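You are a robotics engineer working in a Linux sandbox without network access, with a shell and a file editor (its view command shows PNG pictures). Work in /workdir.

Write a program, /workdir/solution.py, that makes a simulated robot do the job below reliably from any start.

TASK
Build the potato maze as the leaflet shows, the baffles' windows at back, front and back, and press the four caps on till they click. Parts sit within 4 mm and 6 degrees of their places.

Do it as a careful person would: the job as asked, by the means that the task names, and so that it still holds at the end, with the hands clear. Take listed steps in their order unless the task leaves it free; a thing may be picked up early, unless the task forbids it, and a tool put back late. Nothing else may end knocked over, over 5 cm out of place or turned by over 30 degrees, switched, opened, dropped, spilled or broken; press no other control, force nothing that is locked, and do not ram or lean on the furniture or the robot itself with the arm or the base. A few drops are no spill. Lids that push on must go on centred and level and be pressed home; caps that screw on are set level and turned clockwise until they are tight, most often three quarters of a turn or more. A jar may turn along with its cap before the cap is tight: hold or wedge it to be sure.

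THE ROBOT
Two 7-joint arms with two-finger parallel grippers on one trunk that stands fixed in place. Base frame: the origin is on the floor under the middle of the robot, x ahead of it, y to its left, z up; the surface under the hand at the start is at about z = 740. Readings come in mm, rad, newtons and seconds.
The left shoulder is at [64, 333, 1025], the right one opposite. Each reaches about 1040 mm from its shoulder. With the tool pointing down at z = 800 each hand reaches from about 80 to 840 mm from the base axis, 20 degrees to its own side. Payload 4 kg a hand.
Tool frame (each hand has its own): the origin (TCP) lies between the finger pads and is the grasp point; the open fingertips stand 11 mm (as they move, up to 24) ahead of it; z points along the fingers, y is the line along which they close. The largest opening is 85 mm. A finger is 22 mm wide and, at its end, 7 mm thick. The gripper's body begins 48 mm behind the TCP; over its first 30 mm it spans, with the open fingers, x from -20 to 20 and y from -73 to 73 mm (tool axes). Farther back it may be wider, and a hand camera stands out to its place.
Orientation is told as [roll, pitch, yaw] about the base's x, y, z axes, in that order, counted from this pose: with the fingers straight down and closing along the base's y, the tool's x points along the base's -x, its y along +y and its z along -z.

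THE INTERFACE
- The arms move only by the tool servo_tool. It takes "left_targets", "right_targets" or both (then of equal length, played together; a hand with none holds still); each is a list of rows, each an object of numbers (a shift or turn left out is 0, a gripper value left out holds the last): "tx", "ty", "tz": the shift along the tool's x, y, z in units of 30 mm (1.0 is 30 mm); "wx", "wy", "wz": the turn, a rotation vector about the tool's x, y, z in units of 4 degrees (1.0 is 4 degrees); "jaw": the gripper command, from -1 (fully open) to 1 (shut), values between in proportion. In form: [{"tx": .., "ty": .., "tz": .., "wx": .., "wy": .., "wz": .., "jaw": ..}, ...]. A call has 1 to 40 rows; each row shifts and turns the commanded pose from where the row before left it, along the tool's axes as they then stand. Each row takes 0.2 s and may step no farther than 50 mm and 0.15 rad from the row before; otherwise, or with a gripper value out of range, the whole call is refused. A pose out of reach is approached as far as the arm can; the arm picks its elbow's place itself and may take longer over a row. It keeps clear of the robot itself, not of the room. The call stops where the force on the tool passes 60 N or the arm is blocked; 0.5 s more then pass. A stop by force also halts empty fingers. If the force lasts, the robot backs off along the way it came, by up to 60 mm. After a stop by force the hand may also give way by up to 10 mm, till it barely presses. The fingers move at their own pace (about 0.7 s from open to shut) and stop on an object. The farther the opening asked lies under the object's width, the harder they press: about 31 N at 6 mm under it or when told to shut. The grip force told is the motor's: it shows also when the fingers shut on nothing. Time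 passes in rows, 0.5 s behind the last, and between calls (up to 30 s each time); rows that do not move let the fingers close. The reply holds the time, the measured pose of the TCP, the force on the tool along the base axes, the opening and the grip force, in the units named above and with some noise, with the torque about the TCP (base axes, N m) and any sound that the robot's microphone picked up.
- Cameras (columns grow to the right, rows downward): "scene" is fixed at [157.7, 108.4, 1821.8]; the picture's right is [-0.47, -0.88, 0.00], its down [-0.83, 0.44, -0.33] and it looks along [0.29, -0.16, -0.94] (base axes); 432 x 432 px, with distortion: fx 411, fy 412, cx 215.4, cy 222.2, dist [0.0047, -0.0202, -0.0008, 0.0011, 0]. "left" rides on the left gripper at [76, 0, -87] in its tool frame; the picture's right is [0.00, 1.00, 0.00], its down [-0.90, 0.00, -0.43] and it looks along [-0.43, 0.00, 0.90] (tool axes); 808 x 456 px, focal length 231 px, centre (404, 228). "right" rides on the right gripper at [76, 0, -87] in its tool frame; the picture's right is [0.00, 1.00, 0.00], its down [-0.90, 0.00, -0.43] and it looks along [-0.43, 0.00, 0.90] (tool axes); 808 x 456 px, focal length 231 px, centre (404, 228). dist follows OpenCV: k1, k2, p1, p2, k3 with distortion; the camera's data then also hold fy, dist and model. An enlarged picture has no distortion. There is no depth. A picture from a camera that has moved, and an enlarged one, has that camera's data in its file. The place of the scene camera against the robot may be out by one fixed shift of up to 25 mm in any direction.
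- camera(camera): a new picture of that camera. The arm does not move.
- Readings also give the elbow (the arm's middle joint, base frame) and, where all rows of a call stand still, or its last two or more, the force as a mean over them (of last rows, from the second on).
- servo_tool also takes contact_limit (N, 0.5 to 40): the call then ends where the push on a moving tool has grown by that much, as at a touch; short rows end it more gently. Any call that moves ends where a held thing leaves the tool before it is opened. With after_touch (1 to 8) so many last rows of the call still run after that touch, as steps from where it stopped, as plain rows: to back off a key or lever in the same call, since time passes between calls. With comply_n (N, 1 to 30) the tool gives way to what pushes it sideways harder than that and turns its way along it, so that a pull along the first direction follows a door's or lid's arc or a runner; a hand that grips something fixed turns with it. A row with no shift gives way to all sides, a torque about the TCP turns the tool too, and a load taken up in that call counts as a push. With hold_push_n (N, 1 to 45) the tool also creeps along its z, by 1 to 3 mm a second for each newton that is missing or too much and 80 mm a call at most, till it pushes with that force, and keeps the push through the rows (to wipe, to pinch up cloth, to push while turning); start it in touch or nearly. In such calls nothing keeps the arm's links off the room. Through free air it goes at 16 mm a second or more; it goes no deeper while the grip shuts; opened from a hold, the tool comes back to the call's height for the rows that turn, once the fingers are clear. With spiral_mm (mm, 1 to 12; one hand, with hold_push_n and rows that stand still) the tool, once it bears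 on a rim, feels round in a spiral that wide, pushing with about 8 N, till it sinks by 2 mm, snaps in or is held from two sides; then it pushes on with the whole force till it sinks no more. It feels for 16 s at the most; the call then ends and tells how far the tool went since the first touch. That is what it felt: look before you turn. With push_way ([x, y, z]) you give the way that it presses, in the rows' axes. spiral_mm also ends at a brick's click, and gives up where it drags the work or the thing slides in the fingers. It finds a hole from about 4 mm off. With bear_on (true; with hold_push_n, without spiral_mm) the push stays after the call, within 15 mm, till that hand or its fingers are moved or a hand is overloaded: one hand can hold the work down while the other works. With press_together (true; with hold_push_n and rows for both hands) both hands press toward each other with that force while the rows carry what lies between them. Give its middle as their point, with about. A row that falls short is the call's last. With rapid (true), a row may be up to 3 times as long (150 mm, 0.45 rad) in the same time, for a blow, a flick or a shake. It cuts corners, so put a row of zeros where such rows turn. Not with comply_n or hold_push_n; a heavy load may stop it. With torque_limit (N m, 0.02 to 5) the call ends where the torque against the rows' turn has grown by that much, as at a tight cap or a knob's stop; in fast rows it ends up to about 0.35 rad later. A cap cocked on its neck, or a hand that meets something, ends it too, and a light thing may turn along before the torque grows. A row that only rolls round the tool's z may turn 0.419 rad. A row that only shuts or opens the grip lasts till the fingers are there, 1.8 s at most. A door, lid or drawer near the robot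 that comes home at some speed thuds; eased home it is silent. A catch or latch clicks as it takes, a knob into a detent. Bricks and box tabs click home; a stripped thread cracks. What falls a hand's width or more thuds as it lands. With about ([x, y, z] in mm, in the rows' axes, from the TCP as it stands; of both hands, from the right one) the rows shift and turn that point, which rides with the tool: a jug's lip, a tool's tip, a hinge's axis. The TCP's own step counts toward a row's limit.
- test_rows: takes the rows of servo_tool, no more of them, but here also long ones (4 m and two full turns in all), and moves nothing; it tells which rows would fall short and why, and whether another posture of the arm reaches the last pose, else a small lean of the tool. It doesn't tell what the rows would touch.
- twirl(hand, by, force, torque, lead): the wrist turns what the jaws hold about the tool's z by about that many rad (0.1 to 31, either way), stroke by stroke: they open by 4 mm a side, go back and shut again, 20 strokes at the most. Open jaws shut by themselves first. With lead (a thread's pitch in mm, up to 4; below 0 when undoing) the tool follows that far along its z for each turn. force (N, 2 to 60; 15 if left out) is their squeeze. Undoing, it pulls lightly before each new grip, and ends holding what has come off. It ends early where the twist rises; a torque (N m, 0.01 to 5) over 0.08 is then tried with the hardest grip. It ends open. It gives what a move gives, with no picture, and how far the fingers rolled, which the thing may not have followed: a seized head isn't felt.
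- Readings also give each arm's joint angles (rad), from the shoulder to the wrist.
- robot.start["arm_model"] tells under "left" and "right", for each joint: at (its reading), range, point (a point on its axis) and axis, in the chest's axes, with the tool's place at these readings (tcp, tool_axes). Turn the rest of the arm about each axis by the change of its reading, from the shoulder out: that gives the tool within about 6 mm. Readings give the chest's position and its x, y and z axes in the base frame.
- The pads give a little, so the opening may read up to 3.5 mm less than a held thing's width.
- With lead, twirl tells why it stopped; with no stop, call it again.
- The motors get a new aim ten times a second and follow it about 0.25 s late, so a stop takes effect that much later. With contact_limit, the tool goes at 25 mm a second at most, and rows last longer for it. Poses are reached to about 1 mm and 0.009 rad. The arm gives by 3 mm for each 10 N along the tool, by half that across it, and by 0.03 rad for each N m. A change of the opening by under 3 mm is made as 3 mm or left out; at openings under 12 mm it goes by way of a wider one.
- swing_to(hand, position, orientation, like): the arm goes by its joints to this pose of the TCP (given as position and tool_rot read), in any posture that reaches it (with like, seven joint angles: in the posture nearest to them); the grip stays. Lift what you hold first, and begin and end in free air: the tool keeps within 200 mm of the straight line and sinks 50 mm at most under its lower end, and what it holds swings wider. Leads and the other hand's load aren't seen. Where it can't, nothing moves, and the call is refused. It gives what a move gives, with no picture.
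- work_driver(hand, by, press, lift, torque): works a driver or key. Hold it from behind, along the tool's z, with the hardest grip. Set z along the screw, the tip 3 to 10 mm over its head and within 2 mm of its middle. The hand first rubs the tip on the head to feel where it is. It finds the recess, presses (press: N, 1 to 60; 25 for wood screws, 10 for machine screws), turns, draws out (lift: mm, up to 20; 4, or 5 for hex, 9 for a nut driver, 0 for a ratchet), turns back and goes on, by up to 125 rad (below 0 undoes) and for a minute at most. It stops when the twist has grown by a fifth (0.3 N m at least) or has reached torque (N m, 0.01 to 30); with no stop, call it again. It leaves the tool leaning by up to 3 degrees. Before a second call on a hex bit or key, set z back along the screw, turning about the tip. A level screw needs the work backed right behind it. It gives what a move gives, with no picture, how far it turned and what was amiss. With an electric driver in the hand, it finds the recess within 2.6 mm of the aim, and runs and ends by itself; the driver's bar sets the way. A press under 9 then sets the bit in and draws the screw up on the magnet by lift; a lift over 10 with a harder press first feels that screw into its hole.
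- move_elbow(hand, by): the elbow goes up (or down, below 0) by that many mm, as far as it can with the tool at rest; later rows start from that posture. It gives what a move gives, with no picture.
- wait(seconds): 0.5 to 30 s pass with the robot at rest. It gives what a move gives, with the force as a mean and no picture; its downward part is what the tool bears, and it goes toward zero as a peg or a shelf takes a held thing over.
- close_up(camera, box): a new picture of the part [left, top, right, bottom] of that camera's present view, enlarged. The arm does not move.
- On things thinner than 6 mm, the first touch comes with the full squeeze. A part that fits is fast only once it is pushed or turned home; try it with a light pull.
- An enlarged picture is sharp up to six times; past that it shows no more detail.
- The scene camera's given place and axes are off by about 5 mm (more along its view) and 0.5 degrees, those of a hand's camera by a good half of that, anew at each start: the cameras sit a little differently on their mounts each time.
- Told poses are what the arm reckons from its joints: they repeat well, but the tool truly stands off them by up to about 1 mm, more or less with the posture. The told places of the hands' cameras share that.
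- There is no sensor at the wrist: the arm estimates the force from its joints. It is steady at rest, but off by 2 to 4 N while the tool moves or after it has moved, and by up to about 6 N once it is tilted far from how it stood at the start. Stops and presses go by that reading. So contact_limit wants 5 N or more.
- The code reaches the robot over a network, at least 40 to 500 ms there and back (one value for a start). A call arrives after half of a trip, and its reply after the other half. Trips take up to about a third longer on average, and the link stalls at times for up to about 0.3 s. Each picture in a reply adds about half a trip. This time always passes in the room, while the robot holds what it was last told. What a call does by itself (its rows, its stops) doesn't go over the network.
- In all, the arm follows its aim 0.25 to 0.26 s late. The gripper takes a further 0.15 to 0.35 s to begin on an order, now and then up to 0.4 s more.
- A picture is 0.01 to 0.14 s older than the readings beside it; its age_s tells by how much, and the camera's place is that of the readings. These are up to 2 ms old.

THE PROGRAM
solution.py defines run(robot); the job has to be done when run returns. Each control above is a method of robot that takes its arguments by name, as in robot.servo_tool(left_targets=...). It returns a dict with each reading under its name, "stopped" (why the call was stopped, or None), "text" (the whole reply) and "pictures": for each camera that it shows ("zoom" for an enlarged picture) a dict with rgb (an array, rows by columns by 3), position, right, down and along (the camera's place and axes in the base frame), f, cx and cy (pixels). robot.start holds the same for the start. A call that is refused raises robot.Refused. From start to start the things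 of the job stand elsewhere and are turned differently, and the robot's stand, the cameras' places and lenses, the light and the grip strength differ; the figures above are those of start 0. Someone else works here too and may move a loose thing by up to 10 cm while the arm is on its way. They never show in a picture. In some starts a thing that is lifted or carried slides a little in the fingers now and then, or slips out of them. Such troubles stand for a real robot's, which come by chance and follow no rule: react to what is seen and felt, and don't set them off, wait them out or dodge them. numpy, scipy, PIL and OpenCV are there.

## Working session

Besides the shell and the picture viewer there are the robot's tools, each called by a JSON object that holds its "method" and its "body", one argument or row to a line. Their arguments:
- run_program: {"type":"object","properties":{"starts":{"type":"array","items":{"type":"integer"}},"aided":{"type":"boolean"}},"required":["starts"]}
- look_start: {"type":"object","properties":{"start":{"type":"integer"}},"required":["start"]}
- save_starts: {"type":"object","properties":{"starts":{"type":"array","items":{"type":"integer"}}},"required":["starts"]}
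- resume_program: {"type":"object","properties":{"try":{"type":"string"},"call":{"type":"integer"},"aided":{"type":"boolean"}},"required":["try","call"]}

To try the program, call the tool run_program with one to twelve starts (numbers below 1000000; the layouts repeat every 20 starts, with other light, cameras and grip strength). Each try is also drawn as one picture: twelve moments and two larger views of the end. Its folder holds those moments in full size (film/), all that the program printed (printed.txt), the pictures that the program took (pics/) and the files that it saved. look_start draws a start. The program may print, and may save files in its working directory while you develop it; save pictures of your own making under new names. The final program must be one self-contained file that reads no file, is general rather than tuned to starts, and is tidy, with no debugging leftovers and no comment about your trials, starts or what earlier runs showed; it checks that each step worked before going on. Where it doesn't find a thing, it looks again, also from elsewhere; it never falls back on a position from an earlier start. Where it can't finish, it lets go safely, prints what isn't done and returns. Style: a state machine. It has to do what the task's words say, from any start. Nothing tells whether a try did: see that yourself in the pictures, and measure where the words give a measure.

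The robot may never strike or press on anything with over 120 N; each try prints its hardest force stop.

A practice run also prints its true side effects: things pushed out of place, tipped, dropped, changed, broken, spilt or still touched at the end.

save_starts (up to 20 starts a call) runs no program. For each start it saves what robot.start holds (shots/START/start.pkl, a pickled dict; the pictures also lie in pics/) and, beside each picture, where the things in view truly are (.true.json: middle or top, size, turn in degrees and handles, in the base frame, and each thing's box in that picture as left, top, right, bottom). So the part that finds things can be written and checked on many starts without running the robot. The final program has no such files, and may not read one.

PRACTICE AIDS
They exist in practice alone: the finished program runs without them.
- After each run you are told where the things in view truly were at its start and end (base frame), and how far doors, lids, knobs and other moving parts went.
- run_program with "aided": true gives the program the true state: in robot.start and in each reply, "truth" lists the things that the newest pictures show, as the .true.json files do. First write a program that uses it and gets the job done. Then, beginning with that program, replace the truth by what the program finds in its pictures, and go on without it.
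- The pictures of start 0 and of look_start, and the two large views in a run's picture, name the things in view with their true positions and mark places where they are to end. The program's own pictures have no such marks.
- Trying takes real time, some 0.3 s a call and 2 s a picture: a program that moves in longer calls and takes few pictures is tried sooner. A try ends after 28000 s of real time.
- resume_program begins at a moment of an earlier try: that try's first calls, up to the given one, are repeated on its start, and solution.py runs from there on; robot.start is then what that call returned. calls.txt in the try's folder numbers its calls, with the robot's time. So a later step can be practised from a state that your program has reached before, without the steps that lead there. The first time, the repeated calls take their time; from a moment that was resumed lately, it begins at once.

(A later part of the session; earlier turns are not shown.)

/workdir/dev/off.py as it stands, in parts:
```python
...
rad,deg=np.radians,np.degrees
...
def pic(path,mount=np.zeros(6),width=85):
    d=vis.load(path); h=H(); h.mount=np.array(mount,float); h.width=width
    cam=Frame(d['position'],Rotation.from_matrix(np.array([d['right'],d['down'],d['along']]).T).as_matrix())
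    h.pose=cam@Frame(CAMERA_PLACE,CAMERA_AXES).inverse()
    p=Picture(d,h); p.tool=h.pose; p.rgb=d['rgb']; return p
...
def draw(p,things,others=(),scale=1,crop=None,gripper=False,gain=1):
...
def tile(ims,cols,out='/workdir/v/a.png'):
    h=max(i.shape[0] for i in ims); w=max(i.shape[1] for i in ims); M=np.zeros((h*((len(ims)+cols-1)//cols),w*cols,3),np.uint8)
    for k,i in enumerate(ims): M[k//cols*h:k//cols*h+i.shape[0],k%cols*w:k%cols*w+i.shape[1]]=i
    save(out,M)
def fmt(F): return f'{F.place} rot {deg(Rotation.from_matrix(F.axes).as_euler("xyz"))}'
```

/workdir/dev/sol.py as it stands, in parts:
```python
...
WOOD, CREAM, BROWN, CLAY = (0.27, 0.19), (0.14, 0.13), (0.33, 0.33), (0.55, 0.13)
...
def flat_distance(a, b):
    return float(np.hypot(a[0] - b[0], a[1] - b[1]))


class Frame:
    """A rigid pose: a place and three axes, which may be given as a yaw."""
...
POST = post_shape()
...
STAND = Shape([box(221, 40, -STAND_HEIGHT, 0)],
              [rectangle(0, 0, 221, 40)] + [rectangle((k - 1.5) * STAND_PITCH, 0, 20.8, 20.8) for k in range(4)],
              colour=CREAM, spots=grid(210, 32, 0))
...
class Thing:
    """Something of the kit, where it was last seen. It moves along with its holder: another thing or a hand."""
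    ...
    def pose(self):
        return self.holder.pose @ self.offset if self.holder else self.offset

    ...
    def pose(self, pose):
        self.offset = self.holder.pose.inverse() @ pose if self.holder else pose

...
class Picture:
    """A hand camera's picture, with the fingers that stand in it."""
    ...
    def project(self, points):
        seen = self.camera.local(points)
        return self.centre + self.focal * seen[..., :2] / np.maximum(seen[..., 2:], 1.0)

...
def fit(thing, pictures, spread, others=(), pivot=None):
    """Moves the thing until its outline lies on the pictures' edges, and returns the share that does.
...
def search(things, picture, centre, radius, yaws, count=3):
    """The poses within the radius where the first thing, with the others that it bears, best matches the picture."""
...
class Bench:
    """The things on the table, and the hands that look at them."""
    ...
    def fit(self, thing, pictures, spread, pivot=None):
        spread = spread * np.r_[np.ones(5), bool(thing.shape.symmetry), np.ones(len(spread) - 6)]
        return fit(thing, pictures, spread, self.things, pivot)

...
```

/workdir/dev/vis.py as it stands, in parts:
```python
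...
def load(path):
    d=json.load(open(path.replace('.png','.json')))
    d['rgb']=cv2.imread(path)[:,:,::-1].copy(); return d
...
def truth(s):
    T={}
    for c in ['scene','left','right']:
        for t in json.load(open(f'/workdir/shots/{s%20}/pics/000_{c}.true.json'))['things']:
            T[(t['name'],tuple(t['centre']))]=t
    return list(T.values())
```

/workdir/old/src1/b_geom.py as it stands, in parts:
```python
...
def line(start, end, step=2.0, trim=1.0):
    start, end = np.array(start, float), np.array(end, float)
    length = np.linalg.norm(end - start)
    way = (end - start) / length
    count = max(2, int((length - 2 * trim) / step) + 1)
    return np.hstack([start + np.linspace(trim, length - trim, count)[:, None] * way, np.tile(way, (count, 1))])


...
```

```bash
cd /workdir && cat dev/dry.py dev/off.py dev/t1.py dev/ed.py; ls shots/0 shots/0/pics; python3 - <<'E'
import pickle,json,glob,numpy as np
for s in range(20):
    st=pickle.load(open(f'shots/{s}/start.pkl','rb'))
    T={}
    for f in glob.glob(f'shots/{s}/pics/*.true.json'):
        d=json.load(open(f)); d=d.get('things',d) if isinstance(d,dict) else d
        for t in d: T.setdefault(t['name'],t)
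    g=lambda n:(np.round(T[n]['centre'][:2]).astype(int).tolist(),round(T[n]['yaw'])) if n in T else None
    print(s,'L',np.round(st['left_position']).astype(int).tolist(),'R',np.round(st['right_position']).astype(int).tolist(),'base',g('maze base'),'lid',g('maze lid'),'win',g('window wall'),'long',g('long wall'))
E
```

```text
"""dry run: kinematic stub robot, vision stubbed with the truth"""
import sys,pickle,time; sys.path.insert(0,'/workdir/dev')
import numpy as np, sol
from sol import *
from vis import truth
np.set_printoptions(precision=1,suppress=True,linewidth=220)
class Fake:
    class Refused(Exception): pass
    def __init__(s,n):
        s.start=pickle.load(open(f'/workdir/shots/{n}/start.pkl','rb')); s.r=dict(s.start); s.B=None; s.rows=0; s.calls=0; s.pics=0; s.minspare=99; s.maxtw=0; s.near=999; s.minclear=(99,)
        s.pose={h:Frame(s.r[h+'_position'],Rotation.from_euler('xyz',s.r[h+'_tool_rot']).as_matrix()@np.diag([-1.,1,-1])) for h in('left','right')}
    def servo_tool(s,left_targets=None,right_targets=None,**o):
        h='left' if left_targets else 'right'; rows=left_targets or right_targets; s.r['text']=''; B=s.B; hand=B.bench.hands[h=='right']; s.calls+=1
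        assert len(rows)<=40
        for r in rows:
            v=np.array([r.get(k,0) for k in('tx','ty','tz','wx','wy','wz')])*([30]*3+[np.radians(4)]*3)
            assert np.linalg.norm(v[:3])<=50 and np.linalg.norm(v[3:])<=.15,v
            s.pose[h]=s.pose[h].nudged(v); s.rows+=1
            if 'jaw' in r: s.r[h+'_gripper_width']=max((1-r['jaw'])*42.5,B.step.grip.width if B.steps and r['jaw']==1 else 0)
            s.minspare=min(s.minspare,hand.spare_reach(s.pose[h])); s.near=min(s.near,np.hypot(*hand.arm(s.pose[h])[:2]))
            if s.calls>8: s.maxtw=max(s.maxtw,abs(hand.twist(s.pose[h])))
        if o.get('contact_limit')==7: s.pose[h]=s.pose[h].raised(4)
        if not B.steps and len(rows)==4: s.r['text']='heard: snap'
        p=s.pose[h]; s.r[h+'_position']=p.place.tolist(); s.r[h+'_tool_rot']=Rotation.from_matrix(p.axes@np.diag([-1.,1,-1])).as_euler('xyz').tolist()
        s.r[h+'_joint angles']=[0]*6+[-hand.outward*hand.twist(p)]
        if B.steps and B.bench.things:
            c=B.bench.clearance(p.at(gripper_skin(s.r[h+'_gripper_width']))[None],B.step.part)[0]
            s.minclear=min(s.minclear,(round(c,1),B.step.part.name))
        return dict(s.r)
    def camera(s,camera,box=None):
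        s.pics+=1; c=s.pose[camera]@Frame(CAMERA_PLACE,CAMERA_AXES)
        d=dict(rgb=np.zeros((20,20,3)),f=231,cx=404,cy=228,position=c.place,right=c.axes[:,0],down=c.axes[:,1],along=c.axes[:,2])
        return dict(s.r,pictures={camera:d,'zoom':d})
    close_up=camera
def go(n,verbose):
    d={}
    for t in truth(n): d.setdefault(t['name'],[]).append(t)
    F=Fake(n); B=Builder(F); F.B=B; b=B.bench
    fr=lambda t,z:Frame([*t['centre'][:2],z],np.radians(t['yaw']))
    b.base.offset=fr(d['maze base'][0],764); b.rack.offset=fr(d['window wall'][0],762).moved(y=120); b.lid.offset=fr(d['maze lid'][0],744)
    L=b.lid.offset; b.stand.offset=L.moved(0,-110,21); b.pot.offset=fr(d['clay pot'][0],744); b.potato.offset=fr(d['seed potato'][0],744)
    for c,(x,y) in zip(b.caps,((45,-163),(95,-163),(45,-203),(95,-203))): c.offset=L.moved(x,y)
    sol.fit=lambda *a,**k:0.9; Builder.window_side=lambda *a:1
    out=[]; i0=Builder.let_go
    def lg(self):
        h=self.hand; out.append(f"{self.step.part.name[:2]}{h.side[0].upper()}{np.degrees(self.grasp.lean):.0f}/{np.degrees(h.twist(h.pose)):.0f}"); return i0(self)
    B.let_go=lambda:lg(B); t0=time.time(); B.run()
    print(n,' '.join(out),f'| rows {F.rows} calls {F.calls} pics {F.pics} spare {F.minspare:.0f} near {F.near:.0f} twist {np.degrees(F.maxtw):.0f} clear {F.minclear} cpu {time.time()-t0:.0f}',flush=True)
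for n in map(int,sys.argv[1:]): go(n,False)
"""offline helpers: load logged pictures as Picture objects, draw overlays"""
import sys,glob,json,time; sys.path.insert(0,'/workdir/dev')
from sol import *
import vis
from vis import save,truth
np.set_printoptions(precision=2,suppress=True,linewidth=200)
rad,deg=np.radians,np.degrees
ML=np.array([-0.94,3.54,0.03,.00577,.00748,-.00584]); MR=np.array([-3.71,-0.27,-4.96,.0005,-.0011,-.0025])
class H: pass
def pic(path,mount=np.zeros(6),width=85):
    d=vis.load(path); h=H(); h.mount=np.array(mount,float); h.width=width
    cam=Frame(d['position'],Rotation.from_matrix(np.array([d['right'],d['down'],d['along']]).T).as_matrix())
    h.pose=cam@Frame(CAMERA_PLACE,CAMERA_AXES).inverse()
    p=Picture(d,h); p.tool=h.pose; p.rgb=d['rgb']; return p
def P(run,n,m=np.zeros(6),width=85): return pic(glob.glob(f'/workdir/runs/{run:03d}_*/pics/{n:03d}_*.png')[0],m,width)
def draw(p,things,others=(),scale=1,crop=None,gripper=False,gain=1):
    im=cv2.resize(np.clip(p.rgb*float(gain),0,255).astype(np.uint8),None,fx=scale,fy=scale,interpolation=cv2.INTER_CUBIC); U=[]
    for t in things:
        e=t.outline(p.camera.place,[p.gripper,*things,*others]); u=p.project(t.pose.at(e[:,:3]))*scale; U.append(u)
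        for a in u:
            if 0<=a[0]<im.shape[1] and 0<=a[1]<im.shape[0]: im[int(a[1]),int(a[0])]=(0,255,255); im[int(a[1]),min(int(a[0])+1,im.shape[1]-1)]=(0,255,255)
    if gripper:
        for b in p.gripper.shape.boxes[[0,2,3,4,5]]:
            c=p.project(p.gripper.pose.at(Shape([b]).corners))*scale
            cv2.polylines(im,[cv2.convexHull(c.astype(np.int32))],True,(255,0,255),1)
    if crop:
        u=np.vstack(U); lo=np.maximum(u.min(0)-crop,0).astype(int); hi=(u.max(0)+crop).astype(int); im=im[lo[1]:hi[1],lo[0]:hi[0]]
    return im
def tile(ims,cols,out='/workdir/v/a.png'):
    h=max(i.shape[0] for i in ims); w=max(i.shape[1] for i in ims); M=np.zeros((h*((len(ims)+cols-1)//cols),w*cols,3),np.uint8)
    for k,i in enumerate(ims): M[k//cols*h:k//cols*h+i.shape[0],k%cols*w:k%cols*w+i.shape[1]]=i
    save(out,M)
def fmt(F): return f'{F.place} rot {deg(Rotation.from_matrix(F.axes).as_euler("xyz"))}'
from off import *
Z=np.zeros(6)
for s in range(20):
    T=truth(s); d={}
    for t in T: d.setdefault(t['name'],[]).append(t)
    out=[]
    for c,names in (('left',['base','rack']),('right',['base','stand','lid','pot','potato','cap'])):
        p=pic(f'shots/{s}/pics/000_{c}.png')
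        for n in names:
            t0=time.time()
            shape,z,ref={'base':(BASE,764,d['maze base']),'rack':(RACK,762,d['black baffle']),'stand':(STAND,766,d['corner post']),'lid':(LID,744,d['maze lid']),'pot':(POT,744,d['clay pot']),'potato':(POTATO,744,d['seed potato']),'cap':(CAP,744,d['post cap'])}[n]
            th=[Thing(n,shape,Frame([0,0,z]))]
            tc=np.array(ref[0]['centre'],float)
            if n=='rack':
                th+=[Thing('p',sh,Frame([0,(k-3)*40,747])) for k,sh in enumerate(RACK_ORDER)]; tc=(np.array(d['window wall'][0]['centre'])+d['long wall'][0]['centre'])/2
            if n=='stand':
                th+=[Thing('p',POST,Frame([(k-1.5)*54,0,749])) for k in range(4)]; tc=np.mean([t['centre'] for t in ref],0)
            yaws=np.arange(0,2*np.pi/shape.symmetry,rad(3)) if shape.symmetry else [0.]
            r=search(th,p,p.tool.place,330,yaws,5 if n=='cap' else 3)
            out.append(f"{c[0]}{n}:"+'/'.join(f"{sc:.2f}{'*' if flat_distance(f.place,tc)<12 else ''}" for sc,f in r)+(f' {time.time()-t0:.1f}s' if s==0 else ''))
    print(s,' '.join(out),flush=True)
import glob
def sub(a,b,n=1):
    hits=[p for p in sorted(glob.glob('/workdir/src/*.py')) if a in open(p).read()]
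    assert len(hits)==1,(hits,a)
    s=open(hits[0]).read(); assert n==0 or s.count(a)==n,(s.count(a),a)
    open(hits[0],'w').write(s.replace(a,b))
def between(start,end,new):
    hits=[p for p in sorted(glob.glob('/workdir/src/*.py')) if start in open(p).read()]
    assert len(hits)==1,(hits,start)
    s=open(hits[0]).read(); assert s.count(start)==1,start; i=s.index(start); j=s.index(end,i+1) if end else len(s)
    open(hits[0],'w').write(s[:i]+new+s[j:])
shots/0:
pics
start.pkl

shots/0/pics:
000_left.json
000_left.png
000_left.true.json
000_right.json
000_right.png
000_right.true.json
000_scene.json
000_scene.png
000_scene.true.json
0 L [376, 16, 1031] R [478, -406, 1004] base ([420, -50], -162) lid ([559, -396], -97) win ([348, 235], -78) long ([583, 285], -78)
1 L [444, 120, 1064] R [468, -276, 1059] base ([609, 85], -89) lid ([650, -280], -82) win ([459, 388], -84) long ([698, 415], -84)
2 L [445, 117, 1051] R [536, -326, 986] base ([486, 36], -32) lid ([527, -282], -94) win ([353, 292], -72) long ([580, 368], -72)
3 L [528, 128, 1024] R [405, -218, 1094] base ([456, 10], 110) lid ([611, -306], -84) win ([422, 354], -86) long ([661, 370], -86)
4 L [497, 221, 1061] R [490, -237, 1066] base ([535, 107], 8) lid ([617, -212], -81) win ([407, 358], -97) long ([646, 329], -97)
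5 L [519, 164, 1003] R [474, -266, 1070] base ([416, 31], 48) lid ([526, -306], -96) win ([328, 365], -88) long ([568, 376], -88)
6 L [451, 92, 1083] R [507, -369, 1023] base ([428, 19], 153) lid ([566, -306], -80) win ([389, 364], -70) long ([615, 445], -70)
7 L [503, 206, 1033] R [506, -198, 1033] base ([454, 59], -14) lid ([552, -225], -86) win ([375, 364], -99) long ([612, 326], -99)
8 L [449, 102, 1054] R [552, -297, 989] base ([496, 55], -4) lid ([644, -242], -88) win ([463, 296], -78) long ([698, 345], -78)
9 L [528, 339, 994] R [454, -74, 1089] base ([452, 181], -77) lid ([519, -138], -82) win ([299, 497], -93) long ([538, 483], -93)
10 L [508, 192, 1016] R [411, -206, 1092] base ([444, 53], 106) lid ([481, -262], -87) win ([295, 332], -81) long ([532, 369], -81)
11 L [542, 42, 1067] R [581, -493, 993] base ([498, -23], -66) lid ([633, -399], -91) win ([459, 411], -115) long ([677, 311], -115)
12 L [517, 168, 1033] R [490, -236, 1050] base ([475, 65], 102) lid ([585, -288], -85) win ([427, 352], -85) long ([666, 374], -85)
13 L [443, 122, 1052] R [501, -302, 1036] base ([436, 125], 19) lid ([572, -306], -91) win ([364, 412], -81) long ([601, 448], -81)
14 L [455, 296, 1087] R [529, -123, 1026] base ([558, 220], -175) lid ([682, -113], -92) win ([450, 534], -94) long ([690, 519], -94)
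15 L [532, 107, 998] R [454, -299, 1027] base ([479, 44], -59) lid ([562, -295], -92) win ([379, 316], -65) long ([598, 416], -65)
16 L [449, 98, 1032] R [466, -280, 1056] base ([536, 22], 112) lid ([619, -298], -87) win ([422, 446], -85) long ([661, 468], -85)
17 L [413, 201, 1086] R [418, -192, 1075] base ([539, 98], -132) lid ([601, -225], -92) win ([419, 420], -92) long ([659, 409], -92)
18 L [496, 222, 1040] R [515, -174, 990] base ([423, 157], 77) lid ([485, -206], -81) win ([319, 457], -81) long ([556, 494], -81)
19 L [523, 146, 987] R [546, -391, 987] base ([507, -4], 159) lid ([591, -362], -92) win ([428, 322], -78) long ([664, 370], -78)
```

```bash
cd /workdir && cat > dev/t5.py <<'E'
from off import *
ims=[]
for s in range(20):
    out=None
    xs=np.arange(1100,100,-5.); ys=np.arange(1000,-1000,-5.)
    pts=np.stack(np.meshgrid(xs,ys,[740.],indexing='ij'),-1)[:,:,0]
    out=np.zeros(pts.shape,np.uint8)
    for c in ('left','right'):
        p=pic(f'shots/{s}/pics/000_{c}.png'); u=p.project(pts).astype(np.float32)
        im=cv2.remap(p.rgb,u[...,0],u[...,1],cv2.INTER_LINEAR)
        m=(pts[...,1]>-50) if c=='left' else (pts[...,1]<=-50)
        out[m]=im[m]
    for y in range(-900,1000,100):
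        cv2.line(out,(int((1000-y)/5),0),(int((1000-y)/5),8 if y%500 else 20),(0,255,255),1)
    cv2.putText(out,str(s),(5,190),0,0.6,(255,255,0),2)
    ims.append(out)
tile(ims,4)
E
cd /workdir && PYTHONPATH=dev python3 dev/t5.py
```

```text
Traceback (most recent call last):
  File "/workdir/dev/t5.py", line 1, in <module>
    from off import *
  File "/workdir/dev/off.py", line 3, in <module>
    from sol import *
  File "/workdir/dev/sol.py", line 4, in <module>
    import cv2
ModuleNotFoundError: No module named 'cv2'
```

View /workdir/v/a.png

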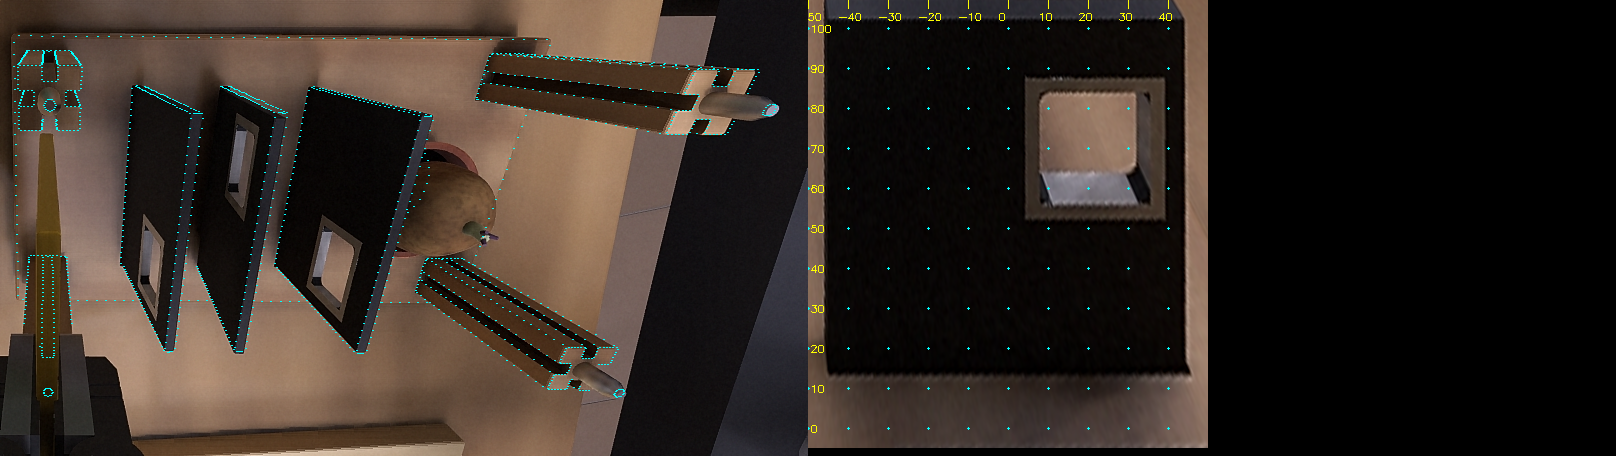

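```bash
cd /workdir && python3 dev/t5.py
```

```text
(no output)
```

View /workdir/v/a.png

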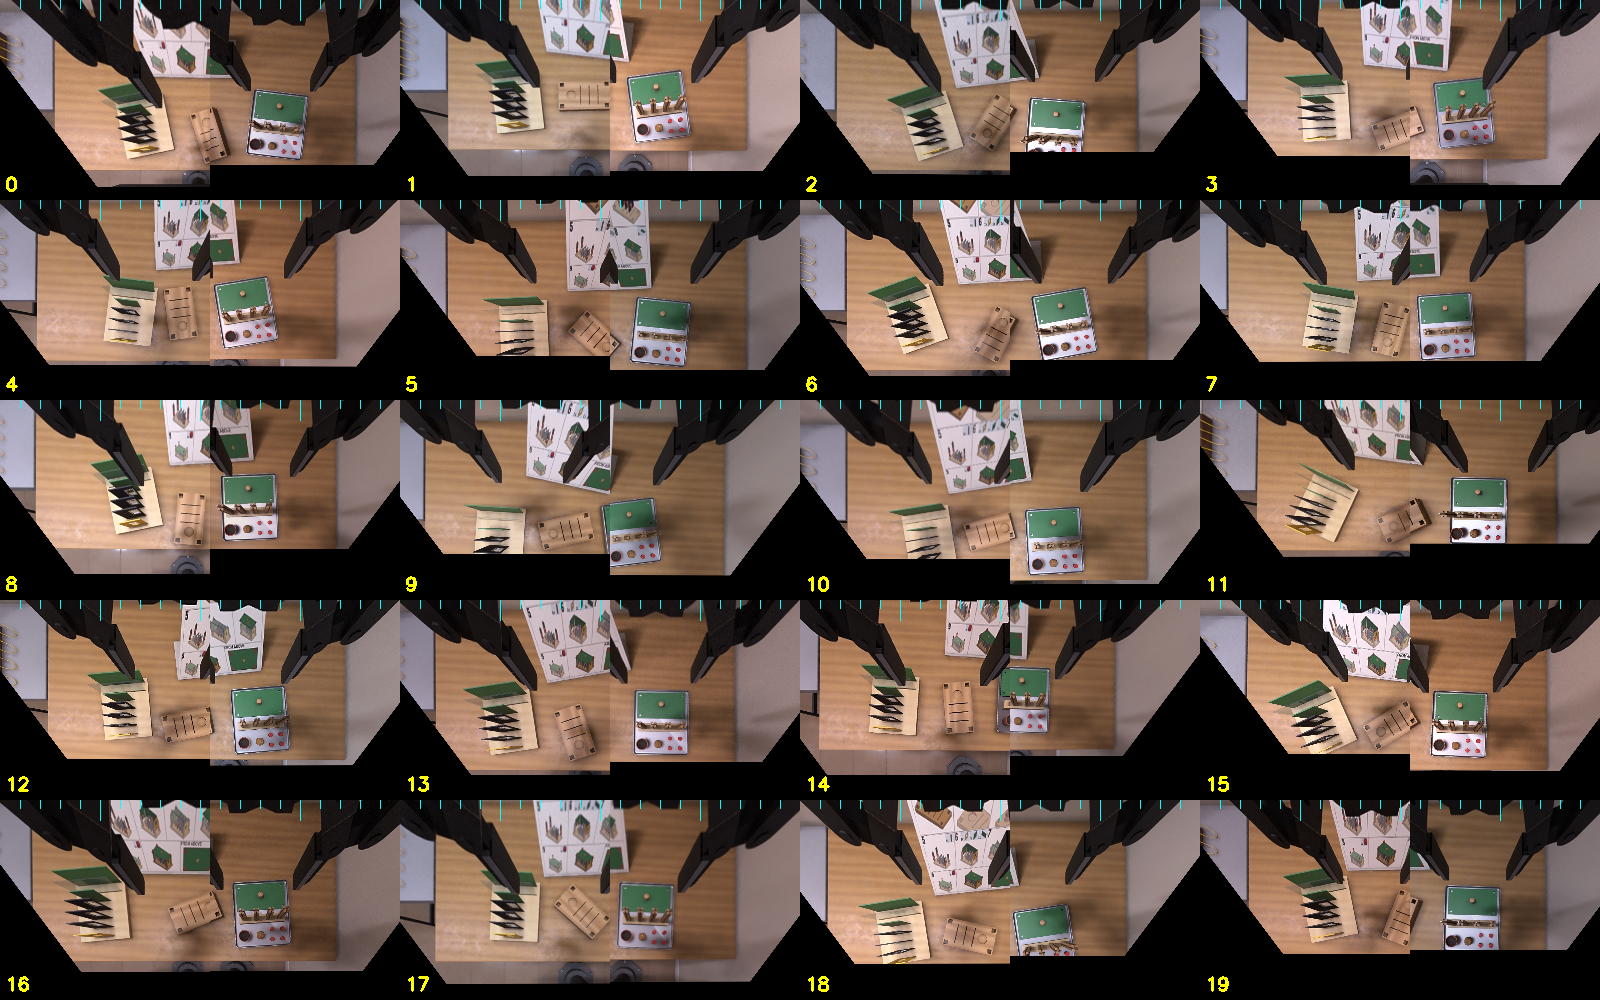

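```bash
cd /workdir && cat > dev/t5.py <<'E'
from off import *
import json
R='runs/013_start27'
print(open(R+'/calls.txt').read()[:100])
T=truth(7); posts=[t for t in T if t['name']=='corner post']; c=np.mean([t['centre'] for t in posts],0); print(c,[t['centre'] for t in posts],posts[0]['yaw'])
m=np.array([-2.32,-1.05,1.0,-2.09e-3,-1.41e-3,-2.93e-3])
ims=[]
for n in (12,61):
    p=pic(glob.glob(f'{R}/pics/{n:03d}_*.png')[0],m,85)
    st=Thing('stand',STAND,Frame([*c[:2],765],rad(-86))); ps=[Thing('p',POST,Frame([(k-1.5)*54,0,-16]),st) for k in range(4)]
    print(fit(st,[p],np.array([2,2,1,0,0,.02]),[st,*ps]),fmt(st.pose))
    ims.append(draw(p,[st,*ps],scale=3 if n==12 else 1,crop=40))
    print([(round(s,2),fmt(f)) for s,f in search([st,*ps],p,c,130,np.radians(np.arange(0,180,3)))])
    print([(round(s,2),fmt(f)) for s,f in search([st],p,c,130,np.radians(np.arange(0,180,3)))])
tile(ims,2)
E
python3 dev/t5.py; grep "#75" runs/013_start27/log.txt | cut -c150-
```

```text
1 14.5 s servo_tool
2 22.3 s servo_tool
3 22.7 s camera
4 28.1 s servo_tool
5 33.6 s servo_tool
6 34
[ 442.5 -232.   811. ] [[437.0, -151.0, 811.0], [441.0, -205.0, 811.0], [444.0, -259.0, 811.0], [448.0, -313.0, 811.0]] -86.0
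t hand): the force on the tool changed by as much as was asked; the commanded pose now lies on the row's line, as far along as the tool got Traceback (most recent call last):
  File "/workdir/dev/t5.py", line 9, in <module>
    p=pic(glob.glob(f'{R}/pics/{n:03d}_*.png')[0],m,85)
          ~~~~~~~~~~~~~~~~~~~~~~~~~~~~~~~~~~~~^^^
IndexError: list index out of range
```

View /workdir/v/a.png

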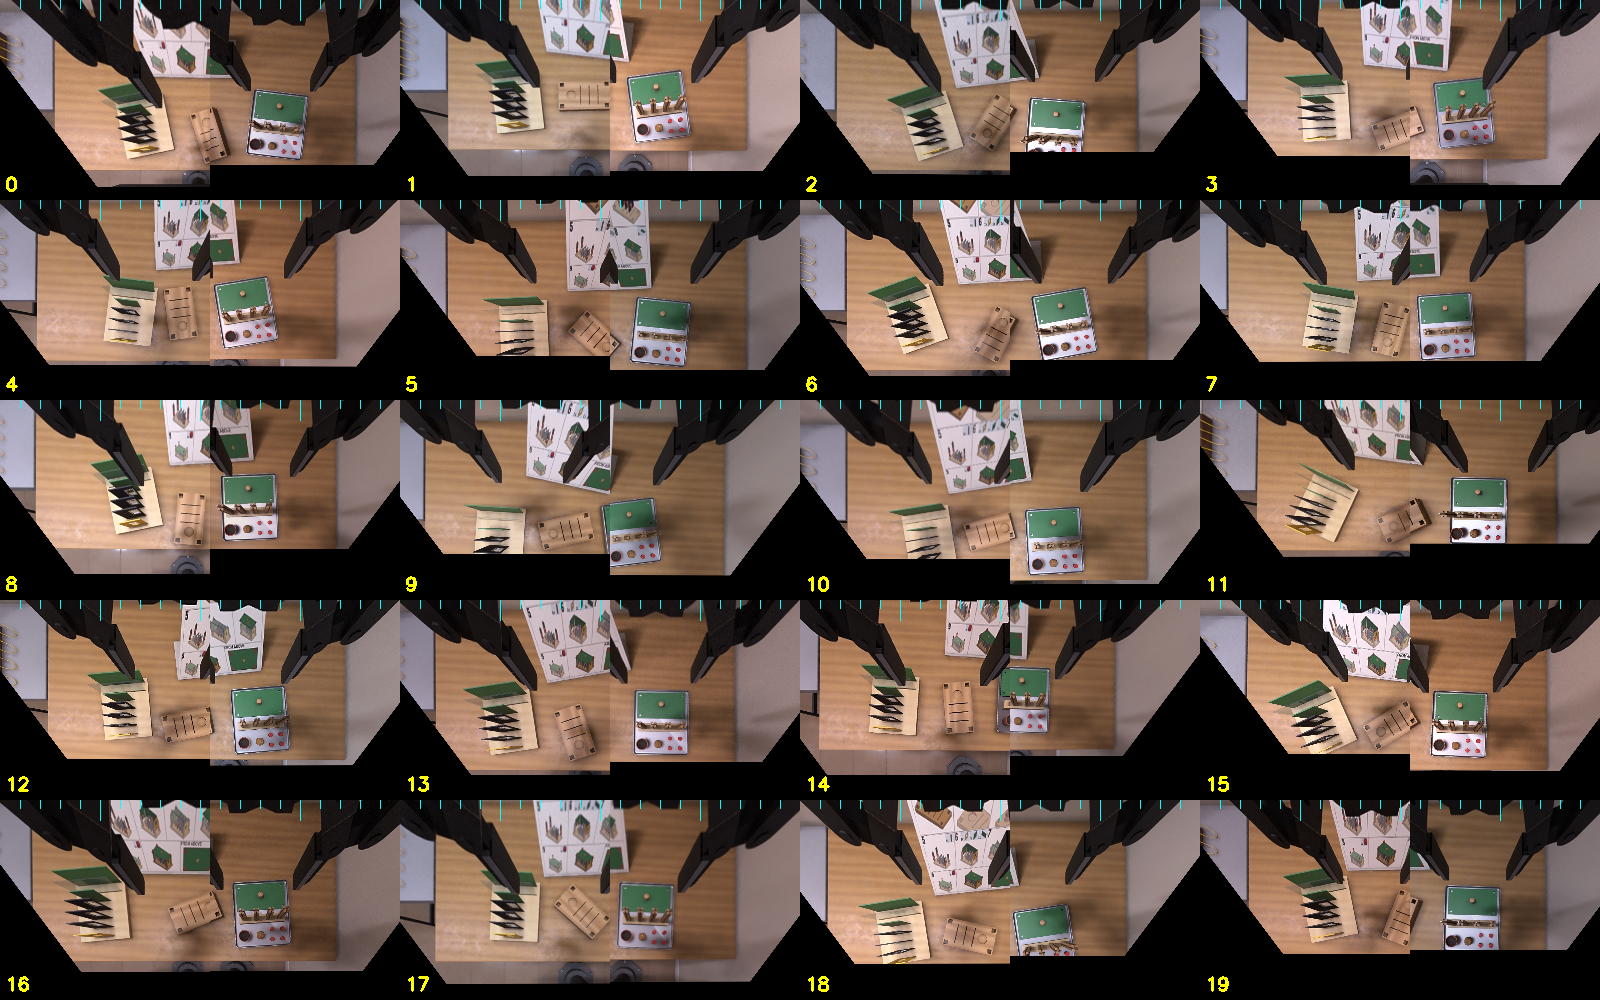

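```bash
cd /workdir && ls runs/013_start27/pics | grep png | tr '\n' ' '; python3 -c "
import json
print([(d['n'],d['side'][0]) for d in map(json.loads,open('runs/013_start27/pics.jsonl'))])"
```

```text
000_left.png 000_right.png 000_scene.png 005_left.png 010_right.png 014_left.png 019_right.png 022_right.png 026_left.png 030_left.png 035_right.png 039_left.png 044_right.png 047_right.png 051_zoom.png 053_zoom.png 056_zoom.png 058_zoom.png 061_left.png 063_zoom.png 065_zoom.png 068_zoom.png 070_zoom.png 074_zoom.png 076_zoom.png 079_zoom.png 081_zoom.png 082_right.png 084_zoom.png 088_zoom.png 093_zoom.png 095_zoom.png 098_zoom.png [(0, 'l'), (0, 'r'), (3, 'l'), (6, 'r'), (9, 'l'), (12, 'r'), (14, 'r'), (17, 'l'), (19, 'l'), (22, 'r'), (25, 'l'), (28, 'r'), (30, 'r'), (33, 'l'), (35, 'l'), (37, 'l'), (39, 'l'), (41, 'l'), (43, 'l'), (45, 'l'), (47, 'l'), (49, 'l'), (52, 'r'), (54, 'r'), (56, 'r'), (58, 'r'), (59, 'r'), (61, 'r'), (64, 'r'), (68, 'r'), (70, 'r'), (73, 'r')]
```

```bash
cd /workdir && cat >> dev/off.py <<'E'
class _L:
    def __init__(s): s.readings={f'{h}_{k}':v for h in('left','right') for k,v in (('position',[0,0,0]),('tool_rot',[0,0,0]),('gripper_width',85))}
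def rundir(run,start): return glob.glob(f'/workdir/runs/{run:03d}_start{start}*')[0]
def RP(run,start,n,side=None):
    """the picture of call n with the mount and the bench of that moment"""
    R=rundir(run,start); L=[json.loads(l) for l in open(R+'/pics.jsonl')]
    files=sorted(f for f in glob.glob(R+'/pics/*.png') if not f.split('/')[-1].startswith('000'))
    later=[d for d in L if d['n']>0]
    if n==0: d=[d for d in L if d['n']==0 and d['side']==side][0]; f=R+f'/pics/000_{side}.png'
    else: k=[d['n'] for d in later].index(n); d=later[k]; f=files[k]
    link=_L(); b=Bench(link); hand=b.hands[d['side']=='right']; hand.mount=np.array(d['mount'])
    tool=Frame(*d['tool']); s=d['side']
    link.readings.update({s+'_position':tool.place,s+'_tool_rot':Rotation.from_matrix(tool.axes@np.diag([-1.,1,-1])).as_euler('xyz'),s+'_gripper_width':d['width']})
    by={t.name:t for t in b.kit}; by.update(left=b.hands[0],right=b.hands[1])
    for name,holder,off in d['things']:
        if name in by: by[name].holder=by.get(holder); by[name].offset=Frame(*off) if off else None
    data=vis.load(f); p=Picture(data,hand); p.rgb=data['rgb']; p.file=f
    return p,b
E
cat > dev/t5.py <<'E'
from off import *
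T=truth(7); posts=[t for t in T if t['name']=='corner post']; c=np.mean([t['centre'] for t in posts],0)
m=np.array([-2.32,-1.05,1.0,-2.09e-3,-1.41e-3,-2.93e-3])
ims=[]
for n in (6,12,59):
    p,b=RP(13,27,n); p.hand.mount=m
    st=Thing('stand',STAND,Frame([*c[:2],765],rad(-86))); ps=[Thing('p',POST,Frame([(k-1.5)*54,0,-16]),st) for k in range(4)]
    print(fit(st,[p],np.array([2,2,1,0,0,.02]),[st,*ps]),fmt(st.pose))
    ims.append(draw(p,[st,*ps],scale=3,crop=30))
    print([(round(s,2),fmt(f)) for s,f in search([st,*ps],p,c,130,np.radians(np.arange(0,180,3)))])
    print([(round(s,2),fmt(f)) for s,f in search([st],p,c,130,np.radians(np.arange(0,180,3)))])
tile(ims,3)
E
python3 dev/t5.py
```

```text
0.7156593730866428 [ 443.36 -229.96  765.1 ] rot [  0.     0.   -86.17]
[(0.18, '[ 445.5 -250.   765.1] rot [ 0.  0. 93.]'), (0.17, '[ 445.5 -229.   765.1] rot [ 0.  0. 93.]'), (0.15, '[ 472.5 -244.   765.1] rot [ 0.  0. 93.]')]
[(0.33, '[ 445.5 -250.   765.1] rot [ 0.  0. 93.]'), (0.29, '[ 442.5 -229.   765.1] rot [ 0.  0. 93.]'), (0.28, '[ 445.5 -268.   765.1] rot [ 0.  0. 93.]')]
0.7359914417590923 [ 442.44 -231.32  765.1 ] rot [  0.     0.   -85.75]
[(0.15, '[ 442.5 -229.   765.1] rot [ 0.  0. 93.]'), (0.13, '[ 472.5 -253.   765.1] rot [ 0.  0. 93.]'), (0.12, '[ 469.5 -235.   765.1] rot [ 0.  0. 93.]')]
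[(0.25, '[ 469.5 -232.   765.1] rot [ 0.  0. 93.]'), (0.25, '[ 442.5 -229.   765.1] rot [ 0.  0. 93.]'), (0.24, '[ 469.5 -250.   765.1] rot [ 0.  0. 93.]')]
0.5747439551099705 [ 441.44 -230.3   765.43] rot [  0.     0.   -86.02]
[(0.15, '[ 472.5  -229.    765.43] rot [ 0.  0. 93.]'), (0.14, '[ 439.5  -253.    765.43] rot [ 0.  0. 93.]'), (0.13, '[ 439.5  -235.    765.43] rot [ 0.  0. 93.]')]
[(0.27, '[ 472.5  -229.    765.43] rot [ 0.  0. 93.]'), (0.24, '[ 439.5  -229.    765.43] rot [ 0.  0. 93.]'), (0.23, '[ 442.5  -250.    765.43] rot [ 0.  0. 93.]')]
```

View /workdir/v/a.png

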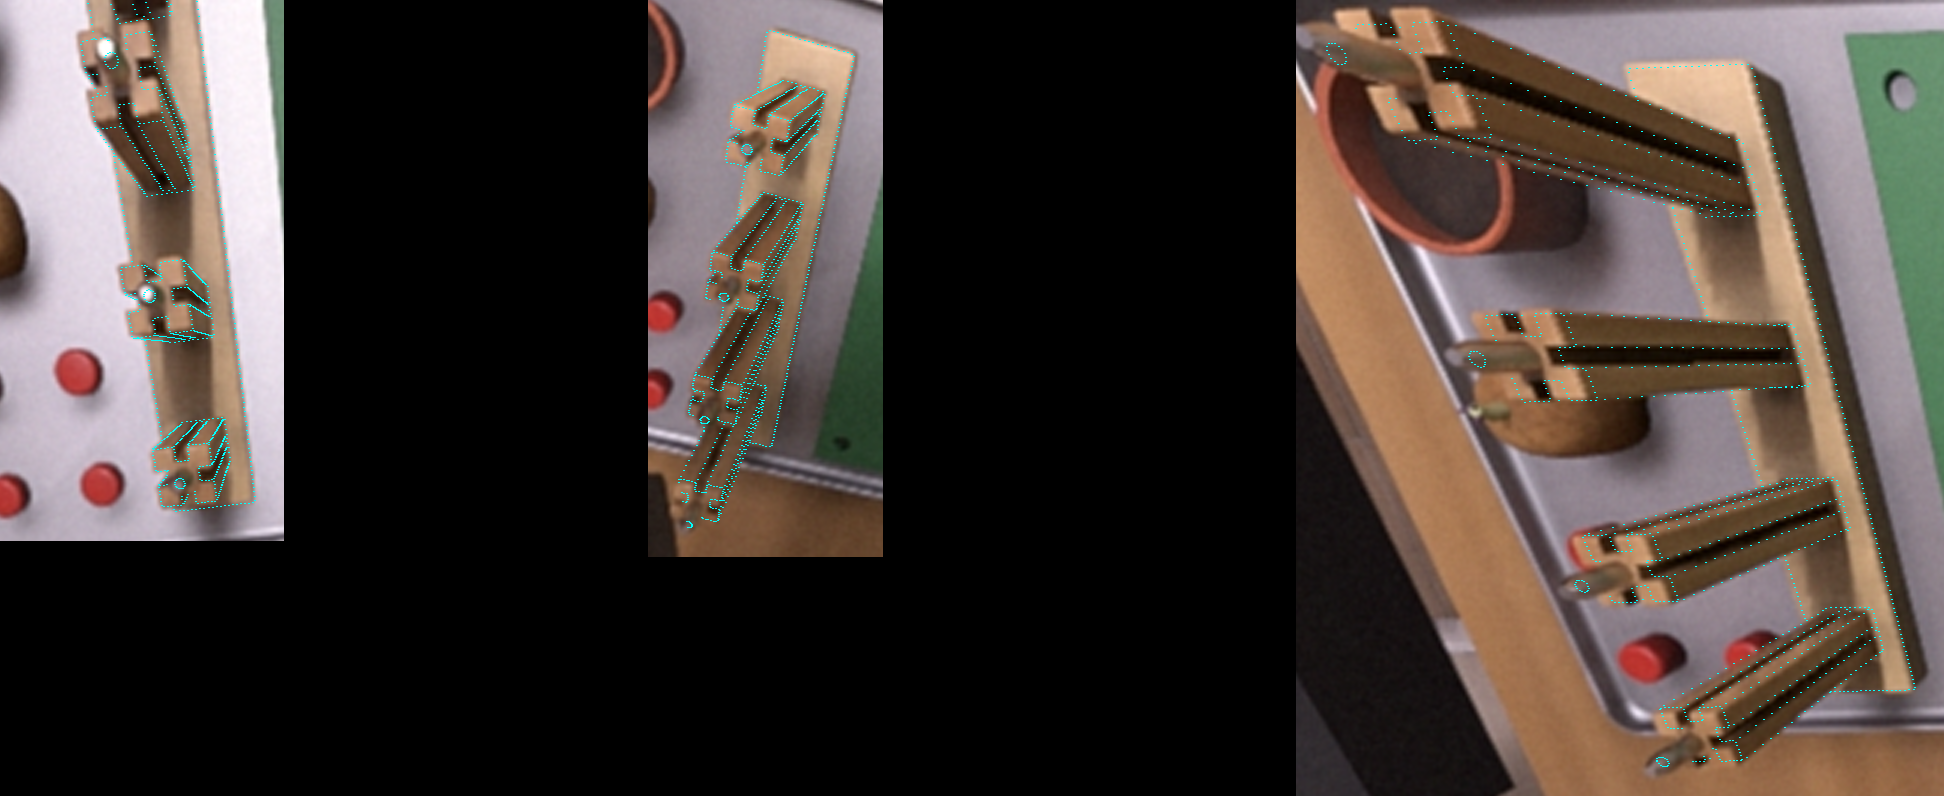

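```bash
cd /workdir && cat > dev/t5.py <<'E'
from off import *
STAND.colour=np.array(WOOD)
STAND.spots=np.array([(x,y,0) for x in np.linspace(-105,105,9) for y in (-15,15)],float)
POST.spots=np.array([(x,y,108) for x in (-6,6) for y in (-6,6)],float)
for s in range(20):
    T=truth(s); posts=[t for t in T if t['name']=='corner post']; c=np.mean([t['centre'] for t in posts],0)
    lid=[t for t in T if t['name']=='maze lid'][0]
    p=pic(f'shots/{s}/pics/000_right.png'); t0=time.time()
    st=Thing('stand',STAND,Frame([0,0,765])); ps=[Thing('p',POST,Frame([(k-1.5)*54,0,-16]),st) for k in range(4)]
    out=[]
    for sc,f in search([st,*ps],p,np.array(lid['centre']),200,np.radians(np.arange(0,180,3)),8):
        st.offset=f; su=fit(st,[p],np.array([3,3,3,.005,.005,.025]),[st,*ps])
        out.append(f"{sc:.2f}/{su:.2f}{'*' if flat_distance(st.pose.place,c)<7 else ''}")
    print(s,*out,f'{time.time()-t0:.1f}s',flush=True)
E
python3 dev/t5.py
```

```text
0 0.17/0.84* 0.17/0.65 0.15/0.48 0.14/0.46 0.14/0.43 0.14/0.38 0.13/0.44 0.12/0.17 1.2s
1 0.18/0.82* 0.13/0.15 0.13/0.14 0.13/0.09 0.12/0.10 0.12/0.16 0.12/0.13 0.12/0.22 1.0s
2 0.19/0.78* 0.16/0.39 0.15/0.31 0.14/0.63 0.13/0.26 0.13/0.28 0.12/0.09 0.12/0.17 1.1s
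3 0.16/0.76* 0.15/0.57 0.14/0.29 0.14/0.27 0.13/0.14 0.13/0.12 0.12/0.26 0.11/0.16 1.0s
4 0.18/0.77* 0.14/0.09 0.14/0.62 0.14/0.35 0.14/0.09 0.13/0.10 0.13/0.09 0.13/0.09 1.2s
5 0.24/0.61 0.20/0.55 0.18/0.46 0.17/0.69 0.15/0.48 0.15/0.17 0.14/0.47 0.13/0.31 1.3s
6 0.22/0.87* 0.17/0.40 0.16/0.70 0.14/0.68 0.14/0.34 0.12/0.14 0.12/0.33 0.12/0.15 1.2s
7 0.23/0.84* 0.23/0.43 0.18/0.46 0.18/0.56 0.17/0.18 0.16/0.43 0.16/0.48 0.15/0.14 1.3s
8 0.20/0.79* 0.17/0.13 0.16/0.43 0.15/0.14 0.15/0.64 0.14/0.40 0.14/0.38 0.14/0.38 1.2s
9 0.19/0.74* 0.15/0.58 0.13/0.33 0.13/0.28 0.13/0.40 0.13/0.22 0.12/0.25 0.12/0.26 1.2s
10 0.21/0.82* 0.17/0.60 0.16/0.45 0.15/0.40 0.14/0.43 0.14/0.36 0.13/0.14 0.13/0.65 1.3s
11 0.22/0.90* 0.22/0.57 0.18/0.51 0.17/0.51 0.16/0.41 0.16/0.74 0.14/0.42 0.13/0.22 1.3s
12 0.18/0.80* 0.15/0.63 0.14/0.39 0.12/0.39 0.12/0.16 0.12/0.10 0.12/0.14 0.12/0.14 1.2s
13 0.19/0.62* 0.16/0.46 0.15/0.32 0.14/0.46 0.13/0.12 0.12/0.12 0.12/0.08 0.12/0.14 1.3s
14 0.16/0.80* 0.14/0.24 0.14/0.22 0.14/0.20 0.14/0.23 0.14/0.21 0.13/0.21 0.13/0.18 1.1s
15 0.19/0.85* 0.16/0.39 0.16/0.47 0.15/0.34 0.14/0.45 0.13/0.66 0.13/0.47 0.13/0.43 1.1s
16 0.19/0.84* 0.16/0.18 0.15/0.20 0.15/0.17 0.15/0.19 0.14/0.19 0.14/0.22 0.14/0.14 1.1s
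17 0.16/0.70* 0.14/0.14 0.13/0.25 0.12/0.10 0.12/0.15 0.12/0.13 0.12/0.27 0.12/0.13 1.1s
18 0.19/0.90* 0.14/0.70 0.14/0.33 0.11/0.25 0.11/0.10 0.11/0.27 0.11/0.10 0.11/0.11 1.2s
19 0.17/0.61 0.17/0.55 0.16/0.54 0.16/0.53 0.16/0.85* 0.14/0.45 0.14/0.51 0.13/0.38 1.3s
```

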